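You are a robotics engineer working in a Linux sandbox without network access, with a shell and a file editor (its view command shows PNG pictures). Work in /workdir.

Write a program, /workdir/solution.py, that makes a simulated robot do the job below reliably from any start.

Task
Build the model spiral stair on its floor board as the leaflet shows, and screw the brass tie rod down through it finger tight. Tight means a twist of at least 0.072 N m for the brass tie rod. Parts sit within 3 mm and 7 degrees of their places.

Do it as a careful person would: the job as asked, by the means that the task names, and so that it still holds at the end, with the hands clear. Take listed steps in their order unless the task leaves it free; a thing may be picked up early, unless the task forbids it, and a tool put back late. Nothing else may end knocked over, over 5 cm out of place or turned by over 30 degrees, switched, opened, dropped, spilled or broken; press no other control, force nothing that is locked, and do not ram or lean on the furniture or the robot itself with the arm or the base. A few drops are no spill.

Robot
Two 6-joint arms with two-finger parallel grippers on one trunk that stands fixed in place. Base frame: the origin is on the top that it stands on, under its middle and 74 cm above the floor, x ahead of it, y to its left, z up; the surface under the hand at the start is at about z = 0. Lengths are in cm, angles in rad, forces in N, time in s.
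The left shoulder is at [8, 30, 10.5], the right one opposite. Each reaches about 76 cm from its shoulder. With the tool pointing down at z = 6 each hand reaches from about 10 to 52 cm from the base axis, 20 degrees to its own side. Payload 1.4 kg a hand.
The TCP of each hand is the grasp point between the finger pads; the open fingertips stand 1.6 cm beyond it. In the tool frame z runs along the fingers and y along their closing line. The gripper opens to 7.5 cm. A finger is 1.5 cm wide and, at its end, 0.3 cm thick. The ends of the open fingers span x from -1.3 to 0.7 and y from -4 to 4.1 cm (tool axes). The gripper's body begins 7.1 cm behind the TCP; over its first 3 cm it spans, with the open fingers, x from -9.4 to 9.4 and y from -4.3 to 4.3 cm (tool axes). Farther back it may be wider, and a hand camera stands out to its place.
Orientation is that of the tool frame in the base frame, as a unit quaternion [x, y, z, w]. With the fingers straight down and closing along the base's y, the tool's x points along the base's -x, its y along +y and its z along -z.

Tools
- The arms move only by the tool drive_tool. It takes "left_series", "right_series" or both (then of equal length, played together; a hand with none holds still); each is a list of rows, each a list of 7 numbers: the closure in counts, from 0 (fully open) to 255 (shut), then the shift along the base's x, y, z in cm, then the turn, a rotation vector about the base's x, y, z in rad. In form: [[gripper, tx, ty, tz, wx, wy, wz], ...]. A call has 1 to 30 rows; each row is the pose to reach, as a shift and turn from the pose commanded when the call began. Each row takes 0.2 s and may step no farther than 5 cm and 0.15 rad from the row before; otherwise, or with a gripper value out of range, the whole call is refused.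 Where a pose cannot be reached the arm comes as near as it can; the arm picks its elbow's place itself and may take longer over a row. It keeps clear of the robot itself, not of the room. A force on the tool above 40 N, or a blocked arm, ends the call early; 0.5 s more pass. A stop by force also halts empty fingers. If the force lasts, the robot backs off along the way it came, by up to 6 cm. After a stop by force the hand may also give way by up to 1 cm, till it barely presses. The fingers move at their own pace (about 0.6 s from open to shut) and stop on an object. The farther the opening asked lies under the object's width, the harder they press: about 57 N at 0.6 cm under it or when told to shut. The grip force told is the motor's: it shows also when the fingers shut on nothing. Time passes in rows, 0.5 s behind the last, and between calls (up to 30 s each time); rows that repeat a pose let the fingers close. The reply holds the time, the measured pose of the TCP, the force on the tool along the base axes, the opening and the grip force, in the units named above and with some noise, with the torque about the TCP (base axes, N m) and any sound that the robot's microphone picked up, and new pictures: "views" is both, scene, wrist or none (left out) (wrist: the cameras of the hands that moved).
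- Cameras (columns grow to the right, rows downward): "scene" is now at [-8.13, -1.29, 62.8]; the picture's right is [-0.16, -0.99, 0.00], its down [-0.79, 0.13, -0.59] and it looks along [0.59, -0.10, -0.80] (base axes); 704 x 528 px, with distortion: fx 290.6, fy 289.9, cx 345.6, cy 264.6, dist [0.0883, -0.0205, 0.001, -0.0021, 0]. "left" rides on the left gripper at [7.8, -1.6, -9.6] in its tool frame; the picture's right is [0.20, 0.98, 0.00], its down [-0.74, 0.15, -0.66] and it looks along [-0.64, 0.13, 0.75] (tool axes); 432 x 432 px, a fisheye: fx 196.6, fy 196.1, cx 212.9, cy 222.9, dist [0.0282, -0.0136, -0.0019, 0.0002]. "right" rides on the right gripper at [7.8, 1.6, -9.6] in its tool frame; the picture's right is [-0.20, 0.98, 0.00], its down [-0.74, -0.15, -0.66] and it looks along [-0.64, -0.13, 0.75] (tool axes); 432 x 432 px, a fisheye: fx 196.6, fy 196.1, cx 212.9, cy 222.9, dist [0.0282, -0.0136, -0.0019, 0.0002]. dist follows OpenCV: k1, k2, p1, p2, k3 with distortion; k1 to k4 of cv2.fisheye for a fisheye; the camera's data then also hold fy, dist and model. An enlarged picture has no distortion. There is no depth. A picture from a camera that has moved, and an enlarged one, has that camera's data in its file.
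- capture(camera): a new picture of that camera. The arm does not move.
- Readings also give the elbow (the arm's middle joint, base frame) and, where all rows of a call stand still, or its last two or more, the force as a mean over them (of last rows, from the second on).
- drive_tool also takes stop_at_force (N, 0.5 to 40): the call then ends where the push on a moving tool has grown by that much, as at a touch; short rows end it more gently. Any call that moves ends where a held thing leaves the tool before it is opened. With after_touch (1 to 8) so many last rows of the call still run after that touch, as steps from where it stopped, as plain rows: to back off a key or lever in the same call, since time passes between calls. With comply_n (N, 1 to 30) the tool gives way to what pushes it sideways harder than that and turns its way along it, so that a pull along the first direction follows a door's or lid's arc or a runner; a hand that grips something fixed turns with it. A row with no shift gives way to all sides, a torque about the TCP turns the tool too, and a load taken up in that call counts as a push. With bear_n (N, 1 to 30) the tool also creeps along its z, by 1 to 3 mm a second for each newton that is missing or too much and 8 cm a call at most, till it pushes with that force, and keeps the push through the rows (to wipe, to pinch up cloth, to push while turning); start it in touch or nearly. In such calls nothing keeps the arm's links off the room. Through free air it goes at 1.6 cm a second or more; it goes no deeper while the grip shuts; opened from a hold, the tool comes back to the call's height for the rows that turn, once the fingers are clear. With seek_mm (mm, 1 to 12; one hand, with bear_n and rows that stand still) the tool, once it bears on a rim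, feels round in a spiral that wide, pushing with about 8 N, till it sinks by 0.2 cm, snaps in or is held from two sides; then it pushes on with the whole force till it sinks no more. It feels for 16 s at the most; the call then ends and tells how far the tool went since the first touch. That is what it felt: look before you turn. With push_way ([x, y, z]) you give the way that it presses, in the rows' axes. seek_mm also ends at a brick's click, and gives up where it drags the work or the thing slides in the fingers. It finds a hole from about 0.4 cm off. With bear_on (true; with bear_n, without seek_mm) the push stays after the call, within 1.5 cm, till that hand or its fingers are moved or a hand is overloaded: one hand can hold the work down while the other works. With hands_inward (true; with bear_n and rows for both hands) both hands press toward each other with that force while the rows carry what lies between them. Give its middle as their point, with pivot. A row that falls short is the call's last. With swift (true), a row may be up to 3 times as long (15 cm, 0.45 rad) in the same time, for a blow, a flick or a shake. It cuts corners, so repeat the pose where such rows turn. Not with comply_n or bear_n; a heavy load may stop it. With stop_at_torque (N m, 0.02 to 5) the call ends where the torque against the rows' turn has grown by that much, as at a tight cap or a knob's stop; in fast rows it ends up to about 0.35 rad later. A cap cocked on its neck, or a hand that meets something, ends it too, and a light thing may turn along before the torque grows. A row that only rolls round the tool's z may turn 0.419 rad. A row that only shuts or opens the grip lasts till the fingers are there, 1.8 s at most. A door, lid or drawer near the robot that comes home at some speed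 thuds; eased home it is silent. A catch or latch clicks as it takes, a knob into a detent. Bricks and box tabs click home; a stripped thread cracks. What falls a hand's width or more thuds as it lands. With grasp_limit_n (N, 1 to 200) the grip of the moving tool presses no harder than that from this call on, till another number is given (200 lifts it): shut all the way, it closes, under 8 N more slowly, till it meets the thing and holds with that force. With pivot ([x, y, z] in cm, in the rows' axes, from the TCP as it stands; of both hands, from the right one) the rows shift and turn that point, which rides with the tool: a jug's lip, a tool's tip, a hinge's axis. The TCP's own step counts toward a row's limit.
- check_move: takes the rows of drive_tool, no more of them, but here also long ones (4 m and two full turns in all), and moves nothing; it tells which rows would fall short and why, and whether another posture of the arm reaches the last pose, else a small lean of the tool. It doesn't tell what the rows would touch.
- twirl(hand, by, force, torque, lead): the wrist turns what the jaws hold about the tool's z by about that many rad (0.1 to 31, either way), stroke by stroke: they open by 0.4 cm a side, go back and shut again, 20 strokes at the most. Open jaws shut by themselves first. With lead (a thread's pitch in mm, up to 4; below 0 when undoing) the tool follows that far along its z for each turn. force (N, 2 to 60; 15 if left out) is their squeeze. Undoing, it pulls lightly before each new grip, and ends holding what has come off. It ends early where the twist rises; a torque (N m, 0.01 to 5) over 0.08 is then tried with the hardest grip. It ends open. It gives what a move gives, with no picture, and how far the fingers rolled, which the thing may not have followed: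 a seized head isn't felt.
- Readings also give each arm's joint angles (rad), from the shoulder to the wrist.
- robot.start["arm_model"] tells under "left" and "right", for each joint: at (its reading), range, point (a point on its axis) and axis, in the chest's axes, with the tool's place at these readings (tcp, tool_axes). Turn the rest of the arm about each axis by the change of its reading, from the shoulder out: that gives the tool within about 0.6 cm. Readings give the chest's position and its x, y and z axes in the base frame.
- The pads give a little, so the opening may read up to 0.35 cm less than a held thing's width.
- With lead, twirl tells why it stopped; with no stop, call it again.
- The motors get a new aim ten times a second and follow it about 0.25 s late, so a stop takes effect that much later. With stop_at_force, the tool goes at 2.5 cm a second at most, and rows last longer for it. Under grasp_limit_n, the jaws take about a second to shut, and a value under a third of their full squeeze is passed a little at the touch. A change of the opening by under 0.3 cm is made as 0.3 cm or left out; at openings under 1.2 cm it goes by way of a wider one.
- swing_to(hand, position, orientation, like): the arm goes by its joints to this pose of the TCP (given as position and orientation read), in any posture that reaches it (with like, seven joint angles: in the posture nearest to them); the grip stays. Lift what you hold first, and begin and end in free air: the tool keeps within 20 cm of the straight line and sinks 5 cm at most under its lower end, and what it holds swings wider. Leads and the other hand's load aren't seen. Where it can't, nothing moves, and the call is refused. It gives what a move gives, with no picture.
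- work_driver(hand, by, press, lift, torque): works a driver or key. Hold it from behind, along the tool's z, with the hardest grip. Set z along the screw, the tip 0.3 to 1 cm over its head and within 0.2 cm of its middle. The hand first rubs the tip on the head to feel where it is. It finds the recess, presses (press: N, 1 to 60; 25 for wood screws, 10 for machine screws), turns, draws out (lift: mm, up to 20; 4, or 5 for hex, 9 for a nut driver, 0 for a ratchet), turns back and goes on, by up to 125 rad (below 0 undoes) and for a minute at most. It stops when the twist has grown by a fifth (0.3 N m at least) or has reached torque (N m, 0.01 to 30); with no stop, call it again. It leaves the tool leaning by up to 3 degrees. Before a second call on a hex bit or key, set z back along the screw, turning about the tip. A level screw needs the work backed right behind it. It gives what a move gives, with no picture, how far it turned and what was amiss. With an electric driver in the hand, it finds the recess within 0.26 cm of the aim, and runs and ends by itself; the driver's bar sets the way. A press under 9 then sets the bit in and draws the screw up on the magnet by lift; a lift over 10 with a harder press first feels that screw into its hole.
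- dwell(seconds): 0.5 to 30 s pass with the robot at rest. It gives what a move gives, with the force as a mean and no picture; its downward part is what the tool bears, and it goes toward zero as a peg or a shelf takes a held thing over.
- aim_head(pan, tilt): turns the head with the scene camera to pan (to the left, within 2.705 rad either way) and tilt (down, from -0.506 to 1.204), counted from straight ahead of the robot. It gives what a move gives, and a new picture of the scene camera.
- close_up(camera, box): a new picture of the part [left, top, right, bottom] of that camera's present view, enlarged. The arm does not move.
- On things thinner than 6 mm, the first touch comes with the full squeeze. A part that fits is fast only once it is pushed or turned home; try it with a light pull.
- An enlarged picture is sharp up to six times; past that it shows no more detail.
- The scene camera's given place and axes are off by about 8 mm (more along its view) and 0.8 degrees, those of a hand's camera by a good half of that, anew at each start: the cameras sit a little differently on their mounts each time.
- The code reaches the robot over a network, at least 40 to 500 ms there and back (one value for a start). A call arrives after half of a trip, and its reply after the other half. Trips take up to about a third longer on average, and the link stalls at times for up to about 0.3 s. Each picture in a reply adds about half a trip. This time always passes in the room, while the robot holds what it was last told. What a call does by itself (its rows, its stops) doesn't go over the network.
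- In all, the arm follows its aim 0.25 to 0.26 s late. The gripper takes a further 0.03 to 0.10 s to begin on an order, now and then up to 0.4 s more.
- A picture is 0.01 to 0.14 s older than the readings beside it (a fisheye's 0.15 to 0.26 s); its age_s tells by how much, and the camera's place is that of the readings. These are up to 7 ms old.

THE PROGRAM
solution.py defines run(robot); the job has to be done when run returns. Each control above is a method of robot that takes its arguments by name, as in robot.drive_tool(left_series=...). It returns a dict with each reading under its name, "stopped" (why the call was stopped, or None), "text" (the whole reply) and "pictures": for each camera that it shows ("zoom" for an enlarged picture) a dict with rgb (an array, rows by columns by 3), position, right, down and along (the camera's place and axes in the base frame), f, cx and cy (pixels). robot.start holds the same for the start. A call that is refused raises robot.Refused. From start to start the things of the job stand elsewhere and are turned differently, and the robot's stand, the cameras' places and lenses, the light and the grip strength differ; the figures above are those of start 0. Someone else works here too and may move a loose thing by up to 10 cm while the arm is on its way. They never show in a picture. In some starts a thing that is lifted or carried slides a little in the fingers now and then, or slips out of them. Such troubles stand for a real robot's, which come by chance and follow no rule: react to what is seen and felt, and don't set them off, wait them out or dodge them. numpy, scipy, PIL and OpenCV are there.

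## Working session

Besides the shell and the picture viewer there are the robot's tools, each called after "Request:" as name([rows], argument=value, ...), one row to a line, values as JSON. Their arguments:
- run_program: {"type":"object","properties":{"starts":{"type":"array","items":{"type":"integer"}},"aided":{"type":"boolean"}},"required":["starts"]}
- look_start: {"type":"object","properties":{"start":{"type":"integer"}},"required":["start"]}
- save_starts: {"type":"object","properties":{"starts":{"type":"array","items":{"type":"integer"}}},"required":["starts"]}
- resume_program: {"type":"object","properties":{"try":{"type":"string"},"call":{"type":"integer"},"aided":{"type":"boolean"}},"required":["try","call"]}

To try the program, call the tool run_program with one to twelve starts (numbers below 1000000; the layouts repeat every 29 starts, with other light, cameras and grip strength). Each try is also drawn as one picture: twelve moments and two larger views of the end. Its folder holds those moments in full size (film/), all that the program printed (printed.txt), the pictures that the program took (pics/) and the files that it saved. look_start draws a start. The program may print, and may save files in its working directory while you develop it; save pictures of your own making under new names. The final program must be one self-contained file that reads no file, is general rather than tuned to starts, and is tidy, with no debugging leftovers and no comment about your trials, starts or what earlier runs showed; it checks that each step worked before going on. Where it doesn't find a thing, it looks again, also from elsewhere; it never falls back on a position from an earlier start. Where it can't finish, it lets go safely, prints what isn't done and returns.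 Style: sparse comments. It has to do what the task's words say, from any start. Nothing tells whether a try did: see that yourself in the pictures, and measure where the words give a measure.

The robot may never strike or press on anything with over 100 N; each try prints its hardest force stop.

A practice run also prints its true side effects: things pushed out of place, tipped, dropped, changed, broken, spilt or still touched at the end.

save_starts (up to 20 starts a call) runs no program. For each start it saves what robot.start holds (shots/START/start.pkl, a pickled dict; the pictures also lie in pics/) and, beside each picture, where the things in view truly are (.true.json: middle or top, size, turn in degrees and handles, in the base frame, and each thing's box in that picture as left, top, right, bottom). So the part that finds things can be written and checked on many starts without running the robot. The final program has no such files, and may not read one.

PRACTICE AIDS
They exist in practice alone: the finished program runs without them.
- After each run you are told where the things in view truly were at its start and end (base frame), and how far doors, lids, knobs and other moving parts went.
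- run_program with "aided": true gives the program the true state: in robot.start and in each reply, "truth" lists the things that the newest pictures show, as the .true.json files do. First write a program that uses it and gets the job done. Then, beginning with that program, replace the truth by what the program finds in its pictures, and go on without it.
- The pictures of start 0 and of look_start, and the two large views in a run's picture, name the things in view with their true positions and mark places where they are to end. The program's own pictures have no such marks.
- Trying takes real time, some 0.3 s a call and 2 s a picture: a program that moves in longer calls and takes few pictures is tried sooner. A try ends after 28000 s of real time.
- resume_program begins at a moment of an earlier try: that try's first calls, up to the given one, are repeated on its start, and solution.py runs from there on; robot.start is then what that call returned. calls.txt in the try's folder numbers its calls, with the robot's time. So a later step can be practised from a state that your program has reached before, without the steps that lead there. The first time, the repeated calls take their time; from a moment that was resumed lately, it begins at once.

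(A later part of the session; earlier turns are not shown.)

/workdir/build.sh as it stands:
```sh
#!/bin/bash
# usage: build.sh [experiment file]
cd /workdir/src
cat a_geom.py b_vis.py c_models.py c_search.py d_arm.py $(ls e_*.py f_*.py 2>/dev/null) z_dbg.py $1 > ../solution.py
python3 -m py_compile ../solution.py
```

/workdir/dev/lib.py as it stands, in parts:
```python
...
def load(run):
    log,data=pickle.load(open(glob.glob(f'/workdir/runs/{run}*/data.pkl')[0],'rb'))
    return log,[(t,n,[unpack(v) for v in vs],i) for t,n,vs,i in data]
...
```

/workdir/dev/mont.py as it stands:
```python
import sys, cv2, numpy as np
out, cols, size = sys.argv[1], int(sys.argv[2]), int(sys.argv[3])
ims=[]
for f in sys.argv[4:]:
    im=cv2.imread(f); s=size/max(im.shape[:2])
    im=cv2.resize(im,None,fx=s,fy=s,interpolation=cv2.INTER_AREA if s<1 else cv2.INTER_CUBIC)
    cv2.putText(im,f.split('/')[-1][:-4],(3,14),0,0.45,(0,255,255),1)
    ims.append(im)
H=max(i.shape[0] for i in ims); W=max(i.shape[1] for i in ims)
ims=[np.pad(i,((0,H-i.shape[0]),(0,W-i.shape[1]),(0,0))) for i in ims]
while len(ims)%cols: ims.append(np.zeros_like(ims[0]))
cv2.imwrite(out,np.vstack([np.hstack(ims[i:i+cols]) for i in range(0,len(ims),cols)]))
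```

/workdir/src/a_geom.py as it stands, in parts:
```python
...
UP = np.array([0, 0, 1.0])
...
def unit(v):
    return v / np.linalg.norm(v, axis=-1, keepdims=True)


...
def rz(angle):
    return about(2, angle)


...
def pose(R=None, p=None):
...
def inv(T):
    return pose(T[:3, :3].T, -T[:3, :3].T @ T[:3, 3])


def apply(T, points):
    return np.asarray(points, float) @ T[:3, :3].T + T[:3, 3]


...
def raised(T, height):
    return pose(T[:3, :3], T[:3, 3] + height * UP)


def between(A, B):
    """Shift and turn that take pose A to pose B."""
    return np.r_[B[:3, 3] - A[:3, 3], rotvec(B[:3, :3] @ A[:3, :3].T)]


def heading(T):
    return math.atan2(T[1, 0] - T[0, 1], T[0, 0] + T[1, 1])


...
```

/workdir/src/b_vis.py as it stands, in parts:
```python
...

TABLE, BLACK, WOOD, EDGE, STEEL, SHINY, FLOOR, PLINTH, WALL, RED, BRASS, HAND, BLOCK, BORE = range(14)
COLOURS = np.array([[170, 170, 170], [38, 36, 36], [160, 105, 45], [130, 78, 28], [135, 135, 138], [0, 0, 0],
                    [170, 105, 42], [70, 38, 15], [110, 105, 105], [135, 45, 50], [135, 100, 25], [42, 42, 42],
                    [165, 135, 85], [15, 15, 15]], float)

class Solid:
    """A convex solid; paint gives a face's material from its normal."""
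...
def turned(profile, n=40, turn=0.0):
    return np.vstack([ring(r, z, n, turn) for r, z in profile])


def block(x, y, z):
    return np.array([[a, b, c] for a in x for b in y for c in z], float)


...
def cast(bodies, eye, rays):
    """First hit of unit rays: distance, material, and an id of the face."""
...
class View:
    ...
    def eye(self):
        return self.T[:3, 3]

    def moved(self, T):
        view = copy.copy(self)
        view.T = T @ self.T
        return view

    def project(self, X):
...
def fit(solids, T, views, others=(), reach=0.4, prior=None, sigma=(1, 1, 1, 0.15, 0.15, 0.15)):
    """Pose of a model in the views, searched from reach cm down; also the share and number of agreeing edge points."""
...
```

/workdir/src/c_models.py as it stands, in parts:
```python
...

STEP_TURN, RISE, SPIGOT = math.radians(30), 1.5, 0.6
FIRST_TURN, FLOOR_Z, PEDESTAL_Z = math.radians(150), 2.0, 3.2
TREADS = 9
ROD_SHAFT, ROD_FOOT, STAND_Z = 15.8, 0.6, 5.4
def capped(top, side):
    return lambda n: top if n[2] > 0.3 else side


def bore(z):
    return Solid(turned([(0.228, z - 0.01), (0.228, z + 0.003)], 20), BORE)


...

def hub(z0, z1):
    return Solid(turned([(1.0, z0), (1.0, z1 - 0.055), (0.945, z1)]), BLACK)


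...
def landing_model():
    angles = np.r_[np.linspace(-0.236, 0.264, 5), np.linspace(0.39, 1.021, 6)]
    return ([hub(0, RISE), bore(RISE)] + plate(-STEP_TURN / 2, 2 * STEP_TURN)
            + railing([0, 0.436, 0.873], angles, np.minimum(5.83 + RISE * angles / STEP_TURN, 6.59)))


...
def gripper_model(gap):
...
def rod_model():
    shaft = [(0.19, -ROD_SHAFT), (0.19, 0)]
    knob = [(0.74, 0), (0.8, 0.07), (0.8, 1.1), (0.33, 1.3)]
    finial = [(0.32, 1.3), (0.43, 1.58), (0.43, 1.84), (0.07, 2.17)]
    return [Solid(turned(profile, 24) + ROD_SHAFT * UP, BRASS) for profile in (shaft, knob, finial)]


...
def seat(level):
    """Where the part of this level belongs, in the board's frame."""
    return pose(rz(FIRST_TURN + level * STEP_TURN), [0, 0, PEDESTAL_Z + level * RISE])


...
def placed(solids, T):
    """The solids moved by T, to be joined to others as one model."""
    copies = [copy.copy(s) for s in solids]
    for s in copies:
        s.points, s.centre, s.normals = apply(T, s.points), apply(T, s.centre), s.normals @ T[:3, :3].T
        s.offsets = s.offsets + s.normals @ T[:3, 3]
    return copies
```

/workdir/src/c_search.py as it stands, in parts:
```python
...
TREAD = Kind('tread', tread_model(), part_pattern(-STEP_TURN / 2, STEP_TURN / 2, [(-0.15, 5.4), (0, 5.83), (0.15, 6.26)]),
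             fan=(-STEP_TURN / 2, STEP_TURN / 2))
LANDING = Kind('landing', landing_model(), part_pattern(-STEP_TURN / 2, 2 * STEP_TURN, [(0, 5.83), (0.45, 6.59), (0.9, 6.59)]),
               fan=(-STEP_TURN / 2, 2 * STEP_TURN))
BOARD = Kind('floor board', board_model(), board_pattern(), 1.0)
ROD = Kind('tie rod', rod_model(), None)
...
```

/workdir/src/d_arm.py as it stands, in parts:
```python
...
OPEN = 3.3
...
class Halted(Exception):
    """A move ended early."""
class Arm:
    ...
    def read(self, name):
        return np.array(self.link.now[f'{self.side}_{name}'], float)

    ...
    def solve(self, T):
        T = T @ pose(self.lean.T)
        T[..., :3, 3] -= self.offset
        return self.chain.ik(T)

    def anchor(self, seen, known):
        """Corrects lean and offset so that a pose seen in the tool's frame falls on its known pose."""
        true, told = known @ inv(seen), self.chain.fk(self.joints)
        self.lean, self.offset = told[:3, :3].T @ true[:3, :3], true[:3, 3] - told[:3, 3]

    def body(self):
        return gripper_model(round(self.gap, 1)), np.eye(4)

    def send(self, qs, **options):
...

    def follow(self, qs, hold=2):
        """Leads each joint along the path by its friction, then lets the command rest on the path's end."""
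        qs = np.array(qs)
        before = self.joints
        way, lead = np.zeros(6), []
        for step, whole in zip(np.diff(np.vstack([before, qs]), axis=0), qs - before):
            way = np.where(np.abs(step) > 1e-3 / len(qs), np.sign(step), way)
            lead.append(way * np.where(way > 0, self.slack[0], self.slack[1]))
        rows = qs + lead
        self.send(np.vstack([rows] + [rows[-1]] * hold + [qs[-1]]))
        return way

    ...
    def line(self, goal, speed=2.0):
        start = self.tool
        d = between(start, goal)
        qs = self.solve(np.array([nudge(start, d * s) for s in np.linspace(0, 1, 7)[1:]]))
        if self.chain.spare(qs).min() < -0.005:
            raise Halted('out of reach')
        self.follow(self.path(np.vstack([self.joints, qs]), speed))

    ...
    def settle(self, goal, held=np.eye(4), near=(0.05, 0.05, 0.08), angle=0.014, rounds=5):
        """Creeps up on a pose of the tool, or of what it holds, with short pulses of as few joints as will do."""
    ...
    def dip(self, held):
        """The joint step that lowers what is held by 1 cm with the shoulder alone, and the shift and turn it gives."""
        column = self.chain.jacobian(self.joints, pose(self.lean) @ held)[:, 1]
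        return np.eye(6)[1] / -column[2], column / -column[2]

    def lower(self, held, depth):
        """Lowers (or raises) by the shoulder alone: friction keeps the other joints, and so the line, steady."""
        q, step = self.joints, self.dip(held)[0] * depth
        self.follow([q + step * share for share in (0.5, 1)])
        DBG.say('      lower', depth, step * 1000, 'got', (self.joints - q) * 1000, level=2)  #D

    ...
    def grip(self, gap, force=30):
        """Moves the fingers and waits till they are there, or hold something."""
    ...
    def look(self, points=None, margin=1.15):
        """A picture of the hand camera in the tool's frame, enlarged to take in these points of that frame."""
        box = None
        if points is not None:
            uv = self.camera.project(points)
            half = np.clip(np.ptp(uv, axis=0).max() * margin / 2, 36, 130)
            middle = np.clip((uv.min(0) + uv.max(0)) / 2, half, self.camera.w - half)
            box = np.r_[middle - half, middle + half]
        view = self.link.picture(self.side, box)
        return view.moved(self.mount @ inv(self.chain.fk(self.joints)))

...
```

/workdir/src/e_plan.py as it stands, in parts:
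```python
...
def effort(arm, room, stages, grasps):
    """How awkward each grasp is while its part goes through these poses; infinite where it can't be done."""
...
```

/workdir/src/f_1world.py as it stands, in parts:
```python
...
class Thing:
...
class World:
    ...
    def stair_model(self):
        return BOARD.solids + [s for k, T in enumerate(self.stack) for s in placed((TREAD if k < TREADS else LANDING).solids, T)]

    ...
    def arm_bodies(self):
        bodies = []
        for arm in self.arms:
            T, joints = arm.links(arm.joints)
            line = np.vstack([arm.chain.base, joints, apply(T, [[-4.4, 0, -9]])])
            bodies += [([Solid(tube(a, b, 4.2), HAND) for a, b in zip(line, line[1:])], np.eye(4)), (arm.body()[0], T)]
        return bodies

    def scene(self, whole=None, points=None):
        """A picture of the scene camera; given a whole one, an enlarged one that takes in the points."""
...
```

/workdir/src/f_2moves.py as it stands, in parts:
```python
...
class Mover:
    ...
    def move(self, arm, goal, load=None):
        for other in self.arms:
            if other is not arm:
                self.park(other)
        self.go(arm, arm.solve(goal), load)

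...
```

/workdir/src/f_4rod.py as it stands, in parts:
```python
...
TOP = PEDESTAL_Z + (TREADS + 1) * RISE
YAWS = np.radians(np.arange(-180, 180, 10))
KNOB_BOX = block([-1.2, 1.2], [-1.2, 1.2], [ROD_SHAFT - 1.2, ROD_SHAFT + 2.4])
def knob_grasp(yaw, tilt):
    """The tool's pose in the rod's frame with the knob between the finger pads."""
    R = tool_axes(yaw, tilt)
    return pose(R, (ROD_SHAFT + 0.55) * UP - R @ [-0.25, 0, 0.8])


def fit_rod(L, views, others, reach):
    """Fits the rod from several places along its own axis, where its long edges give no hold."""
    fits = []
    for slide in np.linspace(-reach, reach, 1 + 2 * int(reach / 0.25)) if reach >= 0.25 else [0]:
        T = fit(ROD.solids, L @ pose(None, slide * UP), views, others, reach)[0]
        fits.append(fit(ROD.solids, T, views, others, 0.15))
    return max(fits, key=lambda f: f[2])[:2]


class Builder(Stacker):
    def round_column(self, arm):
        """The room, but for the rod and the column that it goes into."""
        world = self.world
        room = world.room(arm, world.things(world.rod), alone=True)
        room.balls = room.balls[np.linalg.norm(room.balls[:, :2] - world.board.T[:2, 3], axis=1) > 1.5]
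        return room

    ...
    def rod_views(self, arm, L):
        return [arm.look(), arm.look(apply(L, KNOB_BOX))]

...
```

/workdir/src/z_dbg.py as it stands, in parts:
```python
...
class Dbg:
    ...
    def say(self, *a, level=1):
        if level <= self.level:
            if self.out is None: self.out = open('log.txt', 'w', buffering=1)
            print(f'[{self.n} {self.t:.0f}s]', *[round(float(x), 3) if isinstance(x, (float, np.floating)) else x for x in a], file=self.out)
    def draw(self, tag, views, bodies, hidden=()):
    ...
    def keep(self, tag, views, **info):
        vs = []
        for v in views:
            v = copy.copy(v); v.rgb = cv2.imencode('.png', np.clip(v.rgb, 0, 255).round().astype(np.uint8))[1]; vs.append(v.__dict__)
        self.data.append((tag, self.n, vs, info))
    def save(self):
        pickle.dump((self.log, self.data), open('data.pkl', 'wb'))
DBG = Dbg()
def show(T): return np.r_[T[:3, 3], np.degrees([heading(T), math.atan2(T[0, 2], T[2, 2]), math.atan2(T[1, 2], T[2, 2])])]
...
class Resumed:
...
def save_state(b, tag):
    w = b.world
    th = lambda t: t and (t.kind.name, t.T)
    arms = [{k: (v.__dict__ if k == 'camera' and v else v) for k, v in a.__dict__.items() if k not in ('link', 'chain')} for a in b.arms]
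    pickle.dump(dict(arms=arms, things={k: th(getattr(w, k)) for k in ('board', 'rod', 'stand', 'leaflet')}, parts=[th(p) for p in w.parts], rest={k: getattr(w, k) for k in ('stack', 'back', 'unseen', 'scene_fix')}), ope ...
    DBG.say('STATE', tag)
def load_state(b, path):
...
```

```bash
cd /workdir; python3 - <<'E'
p='src/c_models.py'; s=open(p).read()
s=s.replace("shaft = [(0.19, -ROD_SHAFT), (0.19, 0)]","shaft = [(0.07, -ROD_SHAFT), (0.19, 0.25 - ROD_SHAFT), (0.19, 0)]")
s=s.replace('''def hub(z0, z1):
    return Solid(turned([(1.0, z0), (1.0, z1 - 0.055), (0.945, z1)]), BLACK)''','''def hub(z0, z1, paint=BLACK):
    return Solid(turned([(1.0, z0), (1.0, z1 - 0.055), (0.945, z1)]), paint)''')
s=s.replace("return ([hub(0, RISE), bore(RISE)] + plate","return ([hub(0, RISE, capped(SLATE, BLACK)), bore(RISE)] + plate")
open(p,'w').write(s)
p='src/b_vis.py'; s=open(p).read()
s=s.replace("BLOCK, BORE = range(14)","BLOCK, BORE, SLATE = range(15)").replace("[165, 135, 85], [15, 15, 15]], float)","[165, 135, 85], [15, 15, 15], [60, 60, 64]], float)")
open(p,'w').write(s)
p='src/d_arm.py'; s=open(p).read()
s=s.replace('''            half = np.clip(np.ptp(uv, axis=0).max() * margin / 2, 36, 130)
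            middle = np.clip((uv.min(0) + uv.max(0)) / 2, half, self.camera.w - half)
            box = np.r_[middle - half, middle + half]
''','''            middle = (uv.min(0) + uv.max(0)) / 2 - self.camera.c
            least = 36 * math.cos(min(np.linalg.norm(middle / self.camera.f), 0.95)) ** 2
            half = np.clip(np.ptp(uv, axis=0).max() * margin / 2, least, 130)
            while np.linalg.norm(np.abs(middle) + half) > 1.07 * self.camera.f[0]:
                middle *= 0.99
            middle = np.clip(middle + self.camera.c, half, self.camera.w - half)
            box = np.r_[middle - half, middle + half]
''')
open(p,'w').write(s)
E
cat >> src/f_4rod.py <<'E'

    def sight_rod(self, arm, L, reach=0.25):
        """The held rod and the mouth of the column, both in the tool's frame."""
        world = self.world
        stair, B = world.stair_model(), inv(arm.tool) @ world.board.T
        views = self.rod_views(arm, L)
        B = fit(stair, B, views[:1], [arm.body(), (ROD.solids, L)], max(reach, 0.5))[0]
        views.append(arm.look(apply(B, MOUTH_BOX), 1.0))
        L, held = fit_rod(L, views, [arm.body(), (stair, B)], 0.3)
        others = [arm.body(), (ROD.solids, L)]
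        B, share, _ = fit(stair, B, views, others, 0.25)
        rest = (stair[:-len(LANDING.solids)] + stair[2 - len(LANDING.solids):], B)
        top, own, _ = fit(LANDING.solids[:2], B @ world.stack[-1], views[2:], others + [rest], 0.15, sigma=[0.05] * 3 + [1e-4] * 3)
        M = pose(B[:3, :3], apply(top, RISE * UP))
        DBG.say('sight rod', show(inv(M) @ L), 'mouth', (inv(B) @ M)[:3, 3], 'knob', apply(L, [0, 0, ROD_SHAFT + 0.55]), held, share, own, 'innov', between(arm.tool @ B, world.board.T) * U, 'F', arm.read('contact_force'))  #D
        DBG.draw('sightrod', views, [(ROD.solids, L), (stair, B)], [arm.body()])  #D
        DBG.keep('sightrod', views, L=L, B=B, M=M, gap=arm.gap)  #D
        if min(held, share) < 0.5:
            raise Halted('the tie rod or the column is not to be seen')
        arm.anchor(B, world.board.T)
        return L, M
E
sed -i 's/^KNOB_BOX = .*/&\nMOUTH_BOX = block([-1, 1], [-1, 1], [TOP, TOP + 1.5])/' src/f_4rod.py
cat > src/x_exp8.py <<'E'
def run(robot):
    t0 = time.time()
    b = Builder(Resumed(robot, 0)); w = b.world
    try:
        load_state(b, '/workdir/runs/011_start0/state_over.pkl'); L = pickle.load(open('/workdir/runs/011_start0/L.pkl', 'rb'))
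        arm = b.arms[1]
        whole = w.scene()
        def far():
            DBG.keep('scene', [w.scene(whole, apply(w.board.T, block([-2, 2], [-2, 2], [TOP - 1.5, TOP + 2])))], board=w.board.T)
        L, M = b.sight_rod(arm, L, 1.5); far()
        yaw = heading(arm.tool @ L)
        def at(M, height):
            return pose(rz(yaw), (arm.tool @ M)[:3, 3] + height * UP)
        for height in (1.0, 0.4, 0.4):
            goal = at(M, height)
            arm.settle(goal, L, (0.06, 0.06, 0.12), (0.02, 0.02, 0.1))
            L, M = b.sight_rod(arm, L); far()
        save_state(b, 'poised'); pickle.dump(L, open('L.pkl', 'wb'))
        DBG.say('dip', arm.dip(L)[1])
    except Exception as e:
        import traceback
        DBG.say(traceback.format_exc()); print('ERR', repr(e))
    finally:
        DBG.save()
        print('real', time.time() - t0, 'stack', len(b.world.stack))
E
./build.sh x_exp8.py
```

```text
(no output)
```

Request:
resume_program(try="011_start0", call=573, aided=true)

```text
start 0: the program ran to its end; ended at 1019 s after 30 calls; force stops 0; side effects: stair rod is still touched; picture: runs/012_start0/film.png
truly, at the start (base frame, cm): stair floor board middle [32.5, -8.0, 3.2], turned -90.0 degrees; stair tread middle [44.3, 15.2, 3.3], turned -130.0 degrees; stair tread middle [15.7, -24.9, 3.3], turned -155.0 degrees; stair tread middle [34.1, 8.7, 3.3], turned 165.0 degrees; stair tread middle [23.8, 8.8, 3.3], turned 57.0 degrees; stair tread middle [17.0, 18.1, 3.3], turned -55.0 degrees; stair tread middle [42.8, -29.6, 3.3], turned 51.0 degrees; stair tread middle [17.2, -9.2, 3.3], turned -127.0 degrees; stair tread middle [26.7, -26.8, 3.3], turned 8.0 degrees; stair tread middle [33.4, 23.6, 3.3], turned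 -114.0 degrees; stair landing middle [47.1, -1.9, 3.4], turned -101.0 degrees; brass tie rod middle [25.4, 19.1, 9.6], turned 90.0 degrees; fire log pack middle [35.0, 35.0, 0.9], turned -82.0 degrees; brick panel pack middle [24.5, 35.0, 0.8], turned -10.0 degrees; brown card box right lid wing middle [32.5, 45.9, 0.2], turned to 0.0 degrees (shut 90.0, open 0.0); brown card box right back ear middle [23.8, 44.8, 0.2], turned to 0.0 degrees (shut 90.0, open 0.0)
truly, at the end (base frame, cm): stair floor board middle [32.5, -8.0, 3.2], turned -90.0 degrees; stair tread middle [30.3, -6.7, 6.5], turned 150.0 degrees; stair tread middle [32.5, -10.5, 12.4], turned -90.0 degrees; stair tread middle [30.3, -9.2, 9.5], turned -150.0 degrees; stair tread middle [35.2, -7.9, 16.9], turned 0.0 degrees; stair tread middle [31.2, -10.2, 10.9], turned -120.0 degrees; stair tread middle [34.8, -6.6, 18.4], turned 30.0 degrees; stair tread middle [29.9, -8.0, 8.0], turned -180.0 degrees; stair tread middle [34.8, -9.2, 15.4], turned -30.0 degrees; stair tread middle [33.8, -10.2, 13.9], turned -60.0 degrees; stair landing middle [32.3, -4.7, 20.0], turned 60.0 degrees; brass tie rod middle [32.9, -7.6, 27.4], turned 110.0 degrees; brown card box back wall middle [23.8, 55.0, 0.2], turned to -0.0 degrees (shut 90.0, open 0.0); brown card box middle [14.8, 55.0, 0.2], turned -90.0 degrees; brown card box right back ear middle [23.8, 44.8, 0.2], turned to 0.0 degrees (shut 90.0, open 0.0); brown card box lid middle [32.3, 55.0, 0.2], turned to -0.0 degrees (shut 90.0, open 0.0)
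truly, parts that move: brown card box right lid wing turns from 90 (shut) to 0 (open) degrees: 0 at the start, 0 to 0 on the way, 0 at the end; brown card box right back ear turns from 90 (shut) to 0 (open) degrees: 0 at the start, 0 to 0 on the way, 0 at the end; brown card box back wall turns from 90 (shut) to 0 (open) degrees: -0 at the start, -0 to -0 on the way, -0 at the end; brown card box lid turns from 90 (shut) to 0 (open) degrees: -0 at the start, -0 to -0 on the way, -0 at the end
real 41.4794340133667 stack 10
```

```bash
cd /workdir; ls runs/012_start0 | head -30; ls runs/012_start0/pics | tr '\n' ' '; grep -v -E "detect" runs/012_start0/log.txt
```

```text
L.pkl
calls.txt
d0004_sightrod.jpg
d0011_sightrod.jpg
d0020_sightrod.jpg
d0029_sightrod.jpg
data.pkl
film
film.png
log.txt
pics
printed.txt
solution.py
state_poised.pkl
629_zoom.json 629_zoom.png 630_scene.json 630_scene.png 631_right.json 631_right.png 632_zoom.json 632_zoom.png 633_zoom.json 633_zoom.png 634_zoom.json 634_zoom.png 638_right.json 638_right.png 639_zoom.json 639_zoom.png 640_zoom.json 640_zoom.png 641_zoom.json 641_zoom.png 647_right.json 647_right.png 648_zoom.json 648_zoom.png 649_zoom.json 649_zoom.png 650_zoom.json 650_zoom.png 656_right.json 656_right.png 657_zoom.json 657_zoom.png 658_zoom.json 658_zoom.png 659_zoom.json 659_zoom.png [4 0s] sight rod [-0.5  -0.82  1.8   3.23  0.09  1.14] mouth [-0.   0.  18.2] knob [-0.35 -0.05  0.77] 0.913 0.962 0.923 innov [ 0.83 -8.66 -1.28 -0.67 -0.75 -0.04] F [ 0.2  0.  -0.4]
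[5 0s]     settle [ 5.01  8.17 -8.02  1.13 -0.09  0.  ]
[6 988s]       pulse [  0.     0.    47.6  -50.56 -17.52   0.  ] got [  1.32   0.32  55.18 -42.23 -15.39   0.1 ] slack [ 0.    0.   23.   20.36 13.7   0.  ]
[6 988s]     settle [ 3.8   2.28  4.18  1.04 -1.02 -0.77]
[7 990s]       pulse [  0.    -5.91   0.   -14.38   0.     0.  ] got [  1.49  -2.18  -0.19 -11.86   0.12   0.46] slack [ 0.   17.    0.   25.36  0.    0.  ]
[7 990s]     settle [ 0.8  -0.08  1.49  0.63 -0.32 -0.83]
[8 992s]       pulse [  0.    -3.58   0.     0.    -5.56 -12.51] got [ 0.81 -1.68  0.12  0.17  0.14 -7.11] slack [ 0.   19.24  0.    0.   14.97 13.25]
[8 992s]     settle [ 0.06  0.47  0.99  0.77  0.04 -1.1 ]
[11 992s] sight rod [ 0.04 -0.14  0.89  5.87  0.06  1.04] mouth [-0.01  0.01 18.21] knob [-0.32 -0.03  0.79] 0.93 0.95 0.9 innov [ 0.81 -1.15  0.16 -0.16  0.01 -0.25] F [-1.  -1.  -2.9]
[12 992s]     settle [-0.37  1.4  -4.85  1.03 -0.09 -2.63]
[13 997s]       pulse [ 0.   13.68  0.    0.    0.    8.82] got [ 0.98 15.61 -0.85  0.17 -0.18  4.77] slack [ 0. 17.  0.  0.  0. 11.]
[13 997s]     settle [-0.57 -0.01  0.05  1.31 -1.03 -2.55]
[14 998s]       pulse [0.   0.   0.   0.   0.   2.62] got [-0.04 -0.02  0.2   0.12 -0.46  6.5 ] slack [ 0.    0.    0.    0.    0.   13.43]
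[14 998s]     settle [ 0.57 -0.63  0.12  1.15 -1.32 -2.36]
[15 1000s]       pulse [ 0.    0.    0.    0.    0.   -4.65] got [ 0.78  0.03  0.14  0.17  0.37 -1.13] slack [ 0.    0.    0.    0.    0.   16.49]
[15 1000s]     settle [ 0.58 -0.63  0.22  1.2  -1.28 -2.42]
[16 1002s]       pulse [ 0.    0.    0.    0.    0.   -4.66] got [-1.45 -0.08  0.25 -0.25  0.39 -9.52] slack [ 0.   0.   0.   0.   0.  18.6]
[16 1002s]     settle [-1.31  0.68  0.25  1.44 -0.89 -2.62]
[17 1004s]       pulse [0.   0.   0.   0.   0.   8.09] got [-0.87 -0.06  0.56  0.04 -0.5   4.63] slack [ 0.   0.   0.   0.   0.  11.1]
[20 1004s] sight rod [ 0.06 -0.    0.38  6.4   0.92  1.29] mouth [-0.01  0.01 18.21] knob [-0.32 -0.02  0.79] 0.939 0.937 1.0 innov [-0.22  0.12  0.19 -0.01 -0.03  0.11] F [ 0.6  0.2 -0.1]
[21 1004s]     settle [-0.56  0.02  0.23  1.25 -0.96 -3.15]
[22 1008s]       pulse [0.   0.   0.   0.   0.   2.67] got [ 0.8   0.47 -0.6   1.16  0.59  1.25] slack [ 0.    0.    0.    0.    0.   13.17]
[22 1008s]     settle [-0.07 -0.07  0.37  1.27 -1.05 -3.13]
[23 1010s]       pulse [0. 0. 0. 0. 0. 0.] got [-1.27 -0.14  0.27  0.19 -0.4   0.34] slack [0. 0. 0. 0. 0. 0.]
[23 1010s]     settle [-0.13  0.24  0.44  1.25 -1.09 -3.06]
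[24 1012s]       pulse [0.   0.   0.   0.   0.   1.16] got [ 1.96  0.04  0.14  0.06  0.33 -0.19] slack [ 0.    0.    0.    0.    0.   14.02]
[24 1012s]     settle [ 0.27 -0.2   0.53  1.27 -1.09 -3.17]
[25 1014s]       pulse [ 0.   0.   0.   0.   0.  -1.9] got [-0.28  0.71 -0.58  0.11 -0.62  0.19] slack [ 0.    0.    0.    0.    0.   15.69]
[25 1014s]     settle [ 0.23 -0.33  0.55  1.26 -1.12 -3.17]
[26 1015s]       pulse [ 0.   0.   0.   0.   0.  -2.1] got [ 0.95 -0.61  0.16 -0.26  0.62 -3.46] slack [ 0.    0.    0.    0.    0.   18.69]
[29 1015s] sight rod [ 0.05 -0.06  0.37  6.72  0.93  1.33] mouth [-0.   0.  18.2] knob [-0.35 -0.01  0.78] 0.923 0.947 1.0 innov [ 0.46 -0.1  -0.24  0.17  0.01 -0.01] F [ 0.3  0.2 -0.8]
[30 1015s] STATE poised
[30 1015s] dip [ 0.21  0.12 -1.   -0.02  0.03 -0.  ]
```

View /workdir/runs/012_start0/d0029_sightrod.jpg

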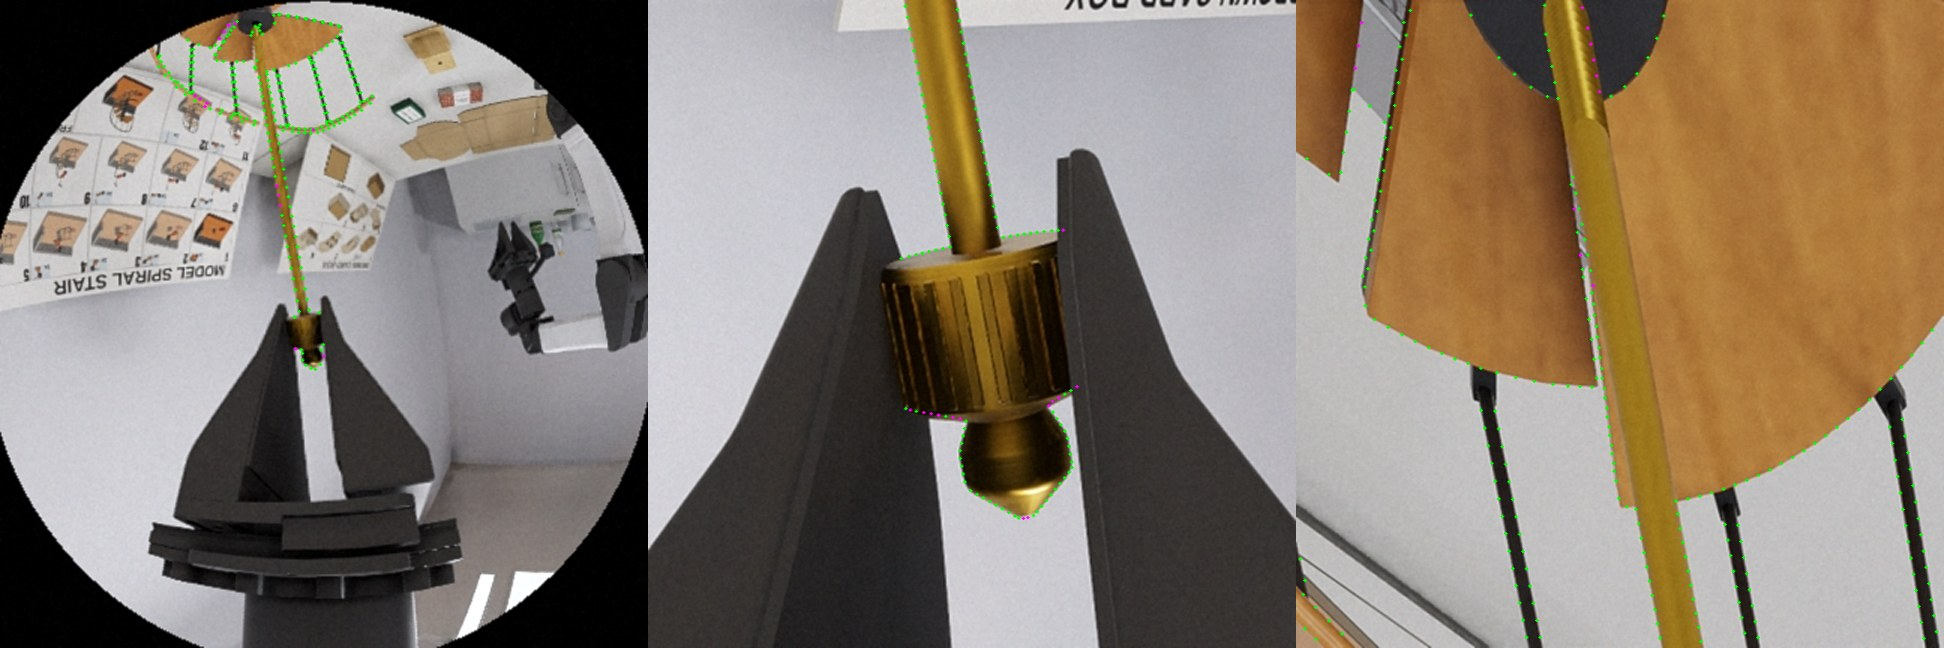

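```bash
cd /workdir; python3 - <<'E'
import cv2, numpy as np
d='/workdir/runs/012_start0/pics/'
ims=[cv2.resize(cv2.imread(d+f'{n}_zoom.png')[200:340,290:430],None,fx=4,fy=4,interpolation=cv2.INTER_CUBIC) for n in (641,659)]
ims.append(cv2.resize(cv2.imread(d+'658_zoom.png'),(560,560),interpolation=cv2.INTER_CUBIC))
cv2.imwrite('/tmp/w/m.png',np.hstack(ims))
E
```

```text
(no output)
```

View /tmp/w/m.png

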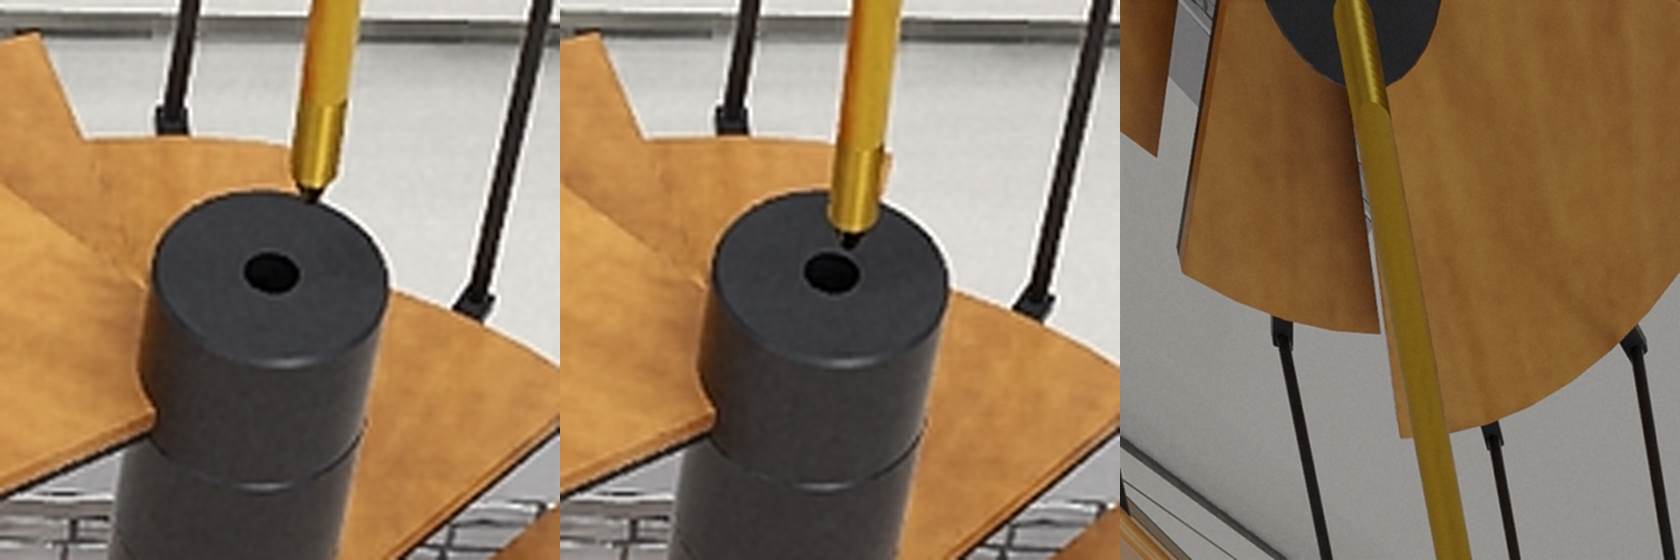

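```bash
cd /workdir; python3 - <<'E'
p='src/c_models.py'; s=open(p).read()
s=s.replace("shaft = [(0.07, -ROD_SHAFT), (0.19, 0.25 - ROD_SHAFT), (0.19, 0)]","shaft = [(0.19, 0.25 - ROD_SHAFT), (0.19, 0)]")
s=s.replace("    return [Solid(turned(profile, 24) + ROD_SHAFT * UP, BRASS) for profile in (shaft, knob, finial)]",
"    point = Solid(turned([(0.07, 0), (0.18, 0.25)], 24), BLACK, outline=False)\n    return [Solid(turned(profile, 24) + ROD_SHAFT * UP, BRASS) for profile in (shaft, knob, finial)] + [point]")
open(p,'w').write(s)
E
cat > /tmp/w/r3.py <<'E'
exec(open('/workdir/dev/lib.py').read())
log,data=load('012')
stair=BOARD.solids+[s for k in range(10) for s in placed((TREAD if k<9 else LANDING).solids,seat(k))]
n=len(LANDING.solids)
for (t,k,vs,i),(t2,k2,(far,),j) in zip(data[::2],data[1::2]):
    B,L=i['B'],i['L']; hand=(gripper_model(round(i['gap'],1)),np.eye(4))
    L,held=fit_rod(L,vs,[hand,(stair,B)],0.3)
    rel=inv(i['M'])@L
    Bs=j['board']
    Bs,s1,_=fit(stair,Bs,[far],(),0.8); Bs,s1,_=fit(stair,Bs,[far],(),0.2)
    rest=(stair[:-n]+stair[2-n:],Bs)
    Ms=pose(Bs[:3,:3],apply(Bs,TOP*UP))
    top,own,_=fit(LANDING.solids[:2],Bs@seat(9),[far],[rest,(ROD.solids,Ms@rel)],0.15,sigma=[0.05]*3+[1e-4]*3)
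    Ms=pose(Bs[:3,:3],apply(top,RISE*UP))
    Ls,s2=fit_rod(Ms@rel,[far],[(stair,Bs)],0.5)
    d2=(inv(Ms)@Ls)[:3,3]; ray=unit(d2-apply(inv(Ms),far.eye)); P=np.eye(3)-np.outer(ray,ray)
    d1=rel[:3,3]; side=unit(np.cross(UP,d1-apply(inv(i['M']),vs[0].eye)))
    W1=np.outer(side,side)/0.04**2+np.eye(3)/0.17**2; W2=P/0.03**2
    d=np.linalg.solve(W1+W2,W1@d1+W2@d2)
    print('hand',show(rel),held,'scene',show(inv(Ms)@Ls),s1,own,s2,'fused',d,show(Bs))
    DBG.n=k; DBG.draw('far',[far],[(ROD.solids,Ls),(stair,Bs)])
    uv=far.project(Ms[:3,3]); 
    im=cv2.imread(f'd{k:04d}_far.jpg'); x,y=uv.astype(int); cv2.imwrite(f'f{k}.png',cv2.resize(im[y-90:y+50,x-70:x+70],None,fx=3.5,fy=3.5,interpolation=cv2.INTER_CUBIC))
E
python3 /tmp/w/r3.py; cd /tmp/w; python3 /workdir/dev/mont.py m.png 4 490 f4.png f11.png f20.png f29.png; python3 -c "
import pickle; print(pickle.load(open('/workdir/shots/0/start.pkl','rb'))['arm_model']['right']['range'])"
```

```text
hand [-0.54 -0.87  1.81  4.75  0.25  1.32] 0.9228486646884273 scene [-0.64 -0.87  2.02  4.87 -3.85  3.12] 0.8561584840654608 0.9642857142857143 0.9777777777777777 fused [-0.55 -0.89  1.92] [31.92 -7.22 -0.06 -0.41 -0.09 -0.99]
hand [ 0.04 -0.14  0.88  6.56  0.05  1.05] 0.9244712990936556 scene [-0.28 -0.14  1.29  6.42 -1.72  2.34] 0.8531317494600432 0.9444444444444444 0.9420289855072463 fused [ 0.01 -0.19  0.98] [31.92 -7.22 -0.06 -0.41 -0.09 -0.99]
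hand [ 0.02 -0.05  0.38  6.43  1.08  1.48] 0.9376854599406528 scene [-0.02 -0.07  0.46  6.38  2.92  2.16] 0.850816852966466 0.9423076923076923 0.9787234042553191 fused [-0.   -0.07  0.43] [31.92 -7.22 -0.06 -0.41 -0.09 -0.99]
hand [ 0.05 -0.06  0.37  6.71  0.93  1.32] 0.927710843373494 scene [-0.17 -0.06  0.61  6.69  3.8   2.1 ] 0.8483676975945017 0.9423076923076923 0.972027972027972 fused [ 0.03 -0.09  0.4 ] [31.92 -7.22 -0.06 -0.41 -0.09 -0.99]
[[-2.58309, 3.01942], [-1.53589, 2.05949], [0.0, 0.0], [0.03491, 3.05433], [-1.53589, 1.53589], [0.03491, 3.10669], [-2.05949, 2.05949]]
```

View /tmp/w/m.png

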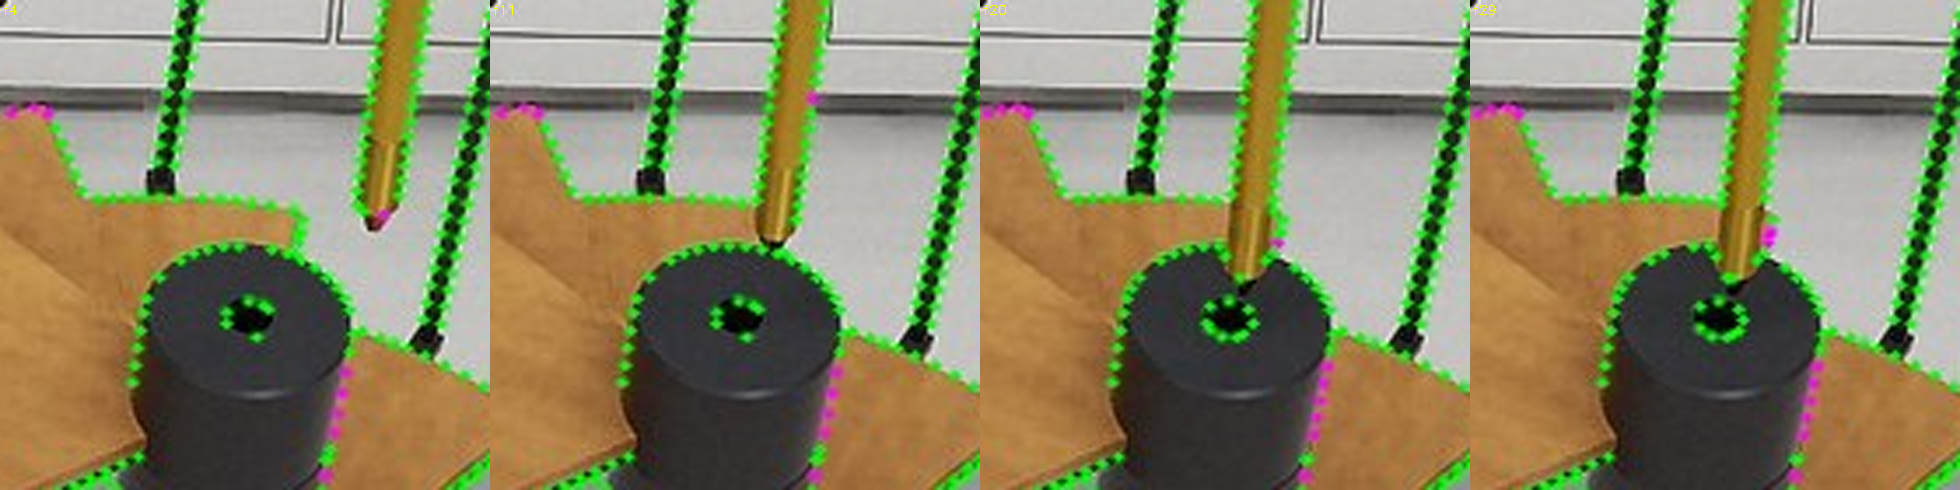

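```bash
cd /workdir; python3 - <<'E'
p='src/c_models.py'; s=open(p).read()
s=s.replace("STEP_TURN, RISE, SPIGOT = math.radians(30), 1.5, 0.6","STEP_TURN, RISE, SPIGOT = math.radians(30), 1.49, 0.6")
s=s.replace("math.radians(150), 2.0, 3.2","math.radians(150), 2.0, 3.19")
open(p,'w').write(s)
p='src/d_arm.py'; s=open(p).read()
s=s.replace("def follow(self, qs, hold=2):","def follow(self, qs, **options):").replace("self.send(np.vstack([rows] + [rows[-1]] * hold + [qs[-1]]))","self.send(np.vstack([rows, rows[-1], rows[-1], qs[-1]]), **options)")
open(p,'w').write(s)
p='src/f_4rod.py'; s=open(p).read()
s=s[:s.index("    def sight_rod(self")]
s=s.replace("def fit_rod(L, views, others, reach):","def fit_rod(L, views, others, reach, **options):")
s=s.replace("views, others, reach)[0]\n        fits.append(fit(ROD.solids, T, views, others, 0.15))","views, others, reach, **options)[0]\n        fits.append(fit(ROD.solids, T, views, others, 0.15, **options))")
s+='''    def mouth(self, B, views, others):
        """The top of the loose column, with the board's axes, near the board's pose B."""
        stair, n = self.world.stair_model(), len(LANDING.solids)
        rest = stair[:-n] + stair[2 - n:], B
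        top = fit(LANDING.solids[:2], B @ self.world.stack[-1], views, others + [rest], 0.15, sigma=[0.05] * 3 + [1e-4] * 3)[0]
        return pose(B[:3, :3], apply(top, RISE * UP))

    def sight_rod(self, arm, L, reach=0.5):
        """The held rod and the column's mouth, both in the tool's frame."""
        world = self.world
        stair, B = world.stair_model(), inv(arm.tool) @ world.board.T
        views = self.rod_views(arm, L)
        B = fit(stair, B, views[:1], [arm.body(), (ROD.solids, L)], reach)[0]
        views.append(arm.look(apply(B, MOUTH_BOX), 1.0))
        L, held = fit_rod(L, views, [arm.body(), (stair, B)], 0.3)
        others = [arm.body(), (ROD.solids, L)]
        B, share, _ = fit(stair, B, views, others, 0.25)
        M = self.mouth(B, views, others)
        DBG.say('sight rod', show(inv(M) @ L), 'mouth', (inv(B) @ M)[:3, 3], 'knob', apply(L, [0, 0, ROD_SHAFT + 0.55]), held, share, 'innov', between(arm.tool @ M, raised(world.board.T, TOP)) * U, 'F', arm.read('contact_force'))  #D
        DBG.draw('sightrod', views, [(ROD.solids, L), (stair, B)], [arm.body()])  #D
        DBG.keep('sightrod', views, L=L, B=B, M=M, gap=arm.gap)  #D
        if min(held, share) < 0.5 or arm.gap < 1.1:
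            raise Halted('the tie rod or the column is not to be seen')
        arm.anchor(B, world.board.T)
        return L, M

    def second_sight(self, arm, L, M):
        """Where the tip stands from the mouth, with what the scene camera adds to the hand's."""
        world = self.world
        rod, stair = inv(M) @ L, world.stair_model()
        view = world.scene(world.whole, apply(world.board.T, MOUTH_BOX))
        hiding = world.arm_bodies()
        B, share, _ = fit(stair, fit(stair, world.board.T, [view], hiding, 1.2)[0], [view], hiding, 0.2)
        N = self.mouth(B, [view], hiding + [(ROD.solids, raised(B, TOP) @ rod)])
        far, own = fit_rod(N @ rod, [view], hiding + [(stair, B)], 0.5, sigma=(1, 1, 1, 0.02, 0.02, 0.02))
        tip, other = rod[:3, 3], (inv(N) @ far)[:3, 3]
        ray, across = unit(other - apply(inv(N), view.eye)), unit(np.cross(UP, apply(inv(M), arm.camera.eye)))
        hidden = cast(hiding, view.eye, unit(N[:3, 3] - view.eye)[None])[0][0] < np.inf
        DBG.say('   second sight', other, share, own, hidden)  #D
        DBG.draw('far', [view], [(ROD.solids, far), (stair, B)], hiding)  #D
        if min(share, own) < 0.6 or hidden or np.linalg.norm(np.cross(ray, other - tip)) > 0.7:
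            return tip
        near = np.outer(across, across) / 0.05 ** 2 + np.diag([0.3, 0.3, 0.12]) ** 2 * 0 + np.diag(1 / np.square([0.3, 0.3, 0.12]))
        scene = (np.eye(3) - np.outer(ray, ray)) / 0.04 ** 2
        return np.linalg.solve(near + scene, near @ tip + scene @ other)

    def enter(self, arm, L, yaw):
        """Pecks at the column's mouth till the tip is in it."""
        point = np.eye(4)
        for attempt in range(8):
            aside = self.rng.normal(size=3) * [1, 1, 0] * 0.04 * max(attempt - 1, 0)
            for _ in range(6):
                L, M = self.sight_rod(arm, L)
                tip = self.second_sight(arm, L, M)
                point = L @ pose(None, L[:3, :3].T @ M[:3, :3] @ (tip - (inv(M) @ L)[:3, 3]))
                drift = arm.dip(point)[1][:3]
                miss = (arm.tool @ M)[:3, :3] @ tip + tip[2] * drift - aside
                DBG.say('   tip', tip, 'miss', miss)  #D
                if np.linalg.norm(miss) < 0.09 and tip[2] < 0.65:
                    break
                if tip[2] < 0.15:
                    arm.lower(point, tip[2] - 0.5)
                height = 0.4 if np.linalg.norm(miss) < 0.4 else 0.9
                goal = pose(rz(yaw), (arm.tool @ M)[:3, 3] + aside - height * drift)
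                arm.settle(goal, point, (0.05, 0.05, 0.13), (0.03, 0.03, 0.2), 4)
            start = (arm.tool @ point)[2, 3]
            for _ in range(3):
                left = (arm.tool @ point)[2, 3] - start + tip[2] + 0.6
                if left > 0.15:
                    arm.lower(point, min(left, 0.5))
            L, M = self.sight_rod(arm, L)
            depth = -(inv(M) @ L)[2, 3]
            if depth > 0.3 and np.linalg.norm((inv(M) @ L)[:2, 3]) < 0.5:
                return L
            arm.lower(L, -0.5 - max(depth, 0))
        raise Halted('the tie rod will not go into the column')

    def thread(self, arm, L, yaws, low):
        """Lowers the rod through the column, looking at each step, and lets it down onto the nut."""
        world, stalls = self.world, 0
        knob = pose(None, ROD_SHAFT * UP)
        height = (arm.tool @ L)[2, 3]
        while height > low + 0.3:
            aim = max(low, height - (1.5 if height > TOP - 2 else 3))
            goal = pose(rz(np.interp(aim, [low, TOP], yaws)), world.board.T[:3, 3] + aim * UP)
            arm.line(goal @ inv(L), 0.6)
            arm.settle(goal @ knob, L @ knob, (0.15, 0.15, 0.5), (0.02, 0.02, 0.2), 2)
            L, _ = self.sight_rod(arm, L)
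            before, height = height, (arm.tool @ L)[2, 3]
            stalls += height > aim + 0.6 * (before - aim)
            if stalls > 3:
                raise Halted('the tie rod sticks in the column')
        arm.grip(OPEN)
        world.rod, self.held = Thing(ROD, pose(None, world.board.T[:3, 3] + min(height, PEDESTAL_Z) * UP)), None
        arm.line(arm.tool @ pose(None, -4 * UP))

    def plan_turn(self):
        """Arm, tilt and the widest run of yaws, clockwise, through which the hand can turn the knob."""
        plans = []
        stages = [pose(None, self.world.board.T[:3, 3] + (TOP - ROD_SHAFT + h) * UP) for h in (0, 1.2)]
        for arm, tilt in itertools.product(self.arms, (0.3, 0.4, 0.5, 0.6, 0.7)):
            cost = effort(arm, self.round_column(arm), stages, np.array([knob_grasp(yaw, tilt) for yaw in YAWS]))
            for i, j in itertools.combinations(range(len(YAWS)), 2):
                if j - i > 2:
                    plans.append((cost[i:j + 1].max() + 3 * tilt - min(j - i, 9), arm, tilt, YAWS[[j, i]]))
        cost, *plan = min(plans, key=lambda p: p[0])
        DBG.say('turn plan', cost, plan[0].side, plan[1], np.degrees(plan[2]))  #D
        if np.isinf(cost):
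            raise Halted('the knob is out of reach')
        return plan

    def sight_knob(self, arm, reach=0.5):
        """Corrects the arm by the knob; gives the gap between the knob and the column."""
        world = self.world
        stair, B, L = world.stair_model(), inv(arm.tool) @ world.board.T, inv(arm.tool) @ world.rod.T
        views = [arm.look()]
        B = fit(stair, B, views, [arm.body(), (ROD.solids, L)], reach)[0]
        rod = inv(world.board.T) @ world.rod.T
        views.append(arm.look(apply(B @ rod, KNOB_BOX), 1.3))
        B, share, _ = fit(stair, B, views, [arm.body(), (ROD.solids, B @ rod)], 0.25)
        local, others = [v.moved(inv(B)) for v in views], [(arm.body()[0], inv(B)), (stair, np.eye(4))]
        rod, own = fit_rod(rod, local, others, reach * 0.6, sigma=(0.01, 0.01, 1, 0.003, 0.003, 0.003))
        knob = apply(rod, ROD_SHAFT * UP)
        gap = knob[2] - self.mouth(np.eye(4), local, others[:1] + [(ROD.solids, rod)])[2, 3]
        DBG.say('sight knob', knob, 'gap', round(gap, 3), 'in hand', apply(B @ rod, [0, 0, ROD_SHAFT + 0.55]), share, own, 'innov', between(arm.tool @ raised(B, 0) @ pose(None, TOP * UP), raised(world.board.T, TOP)) * U)  #D
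        DBG.draw('knob', views, [(ROD.solids, B @ rod), (stair, B)], [arm.body()])  #D
        DBG.keep('knob', views, L=B @ rod, B=B, gap=arm.gap)  #D
        if min(share, own) < 0.5:
            raise Halted('the knob is not to be seen')
        world.rod.T = pose(None, world.board.T[:3, 3] + rod[2, 3] * UP)
        arm.anchor(B @ pose(None, knob * [1, 1, 0]), world.board.T)
        return gap
'''
s=s.replace(" + np.diag([0.3, 0.3, 0.12]) ** 2 * 0","")
open(p,'w').write(s)
E
cat > src/x_exp9.py <<'E'
def run(robot):
    t0 = time.time()
    b = Builder(Resumed(robot, 0)); w = b.world
    try:
        load_state(b, '/workdir/runs/011_start0/state_over.pkl'); L = pickle.load(open('/workdir/runs/011_start0/L.pkl', 'rb'))
        w.stack = [seat(k) for k in range(10)]
        arm = b.arms[1]
        w.whole = w.scene()
        L, M = b.sight_rod(arm, L, 1.5)
        yaw = heading(arm.tool @ L)
        L = b.enter(arm, L, yaw)
        b.thread(arm, L, [yaw, yaw], 3.8)
        arm, tilt, (first, last) = b.plan_turn()
        G = knob_grasp((first + last) / 2, tilt)
        b.move(arm, w.rod.T @ G @ pose(None, -4 * UP))
        b.sight_knob(arm, 1.5)
        arm.line(w.rod.T @ G)
        b.sight_knob(arm)
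        save_state(b, 'knob')
    except Exception as e:
        import traceback
        DBG.say(traceback.format_exc()); print('ERR', repr(e))
    finally:
        DBG.save()
        print('real', time.time() - t0, 'stack', len(b.world.stack))
E
./build.sh x_exp9.py
```

```text
(no output)
```

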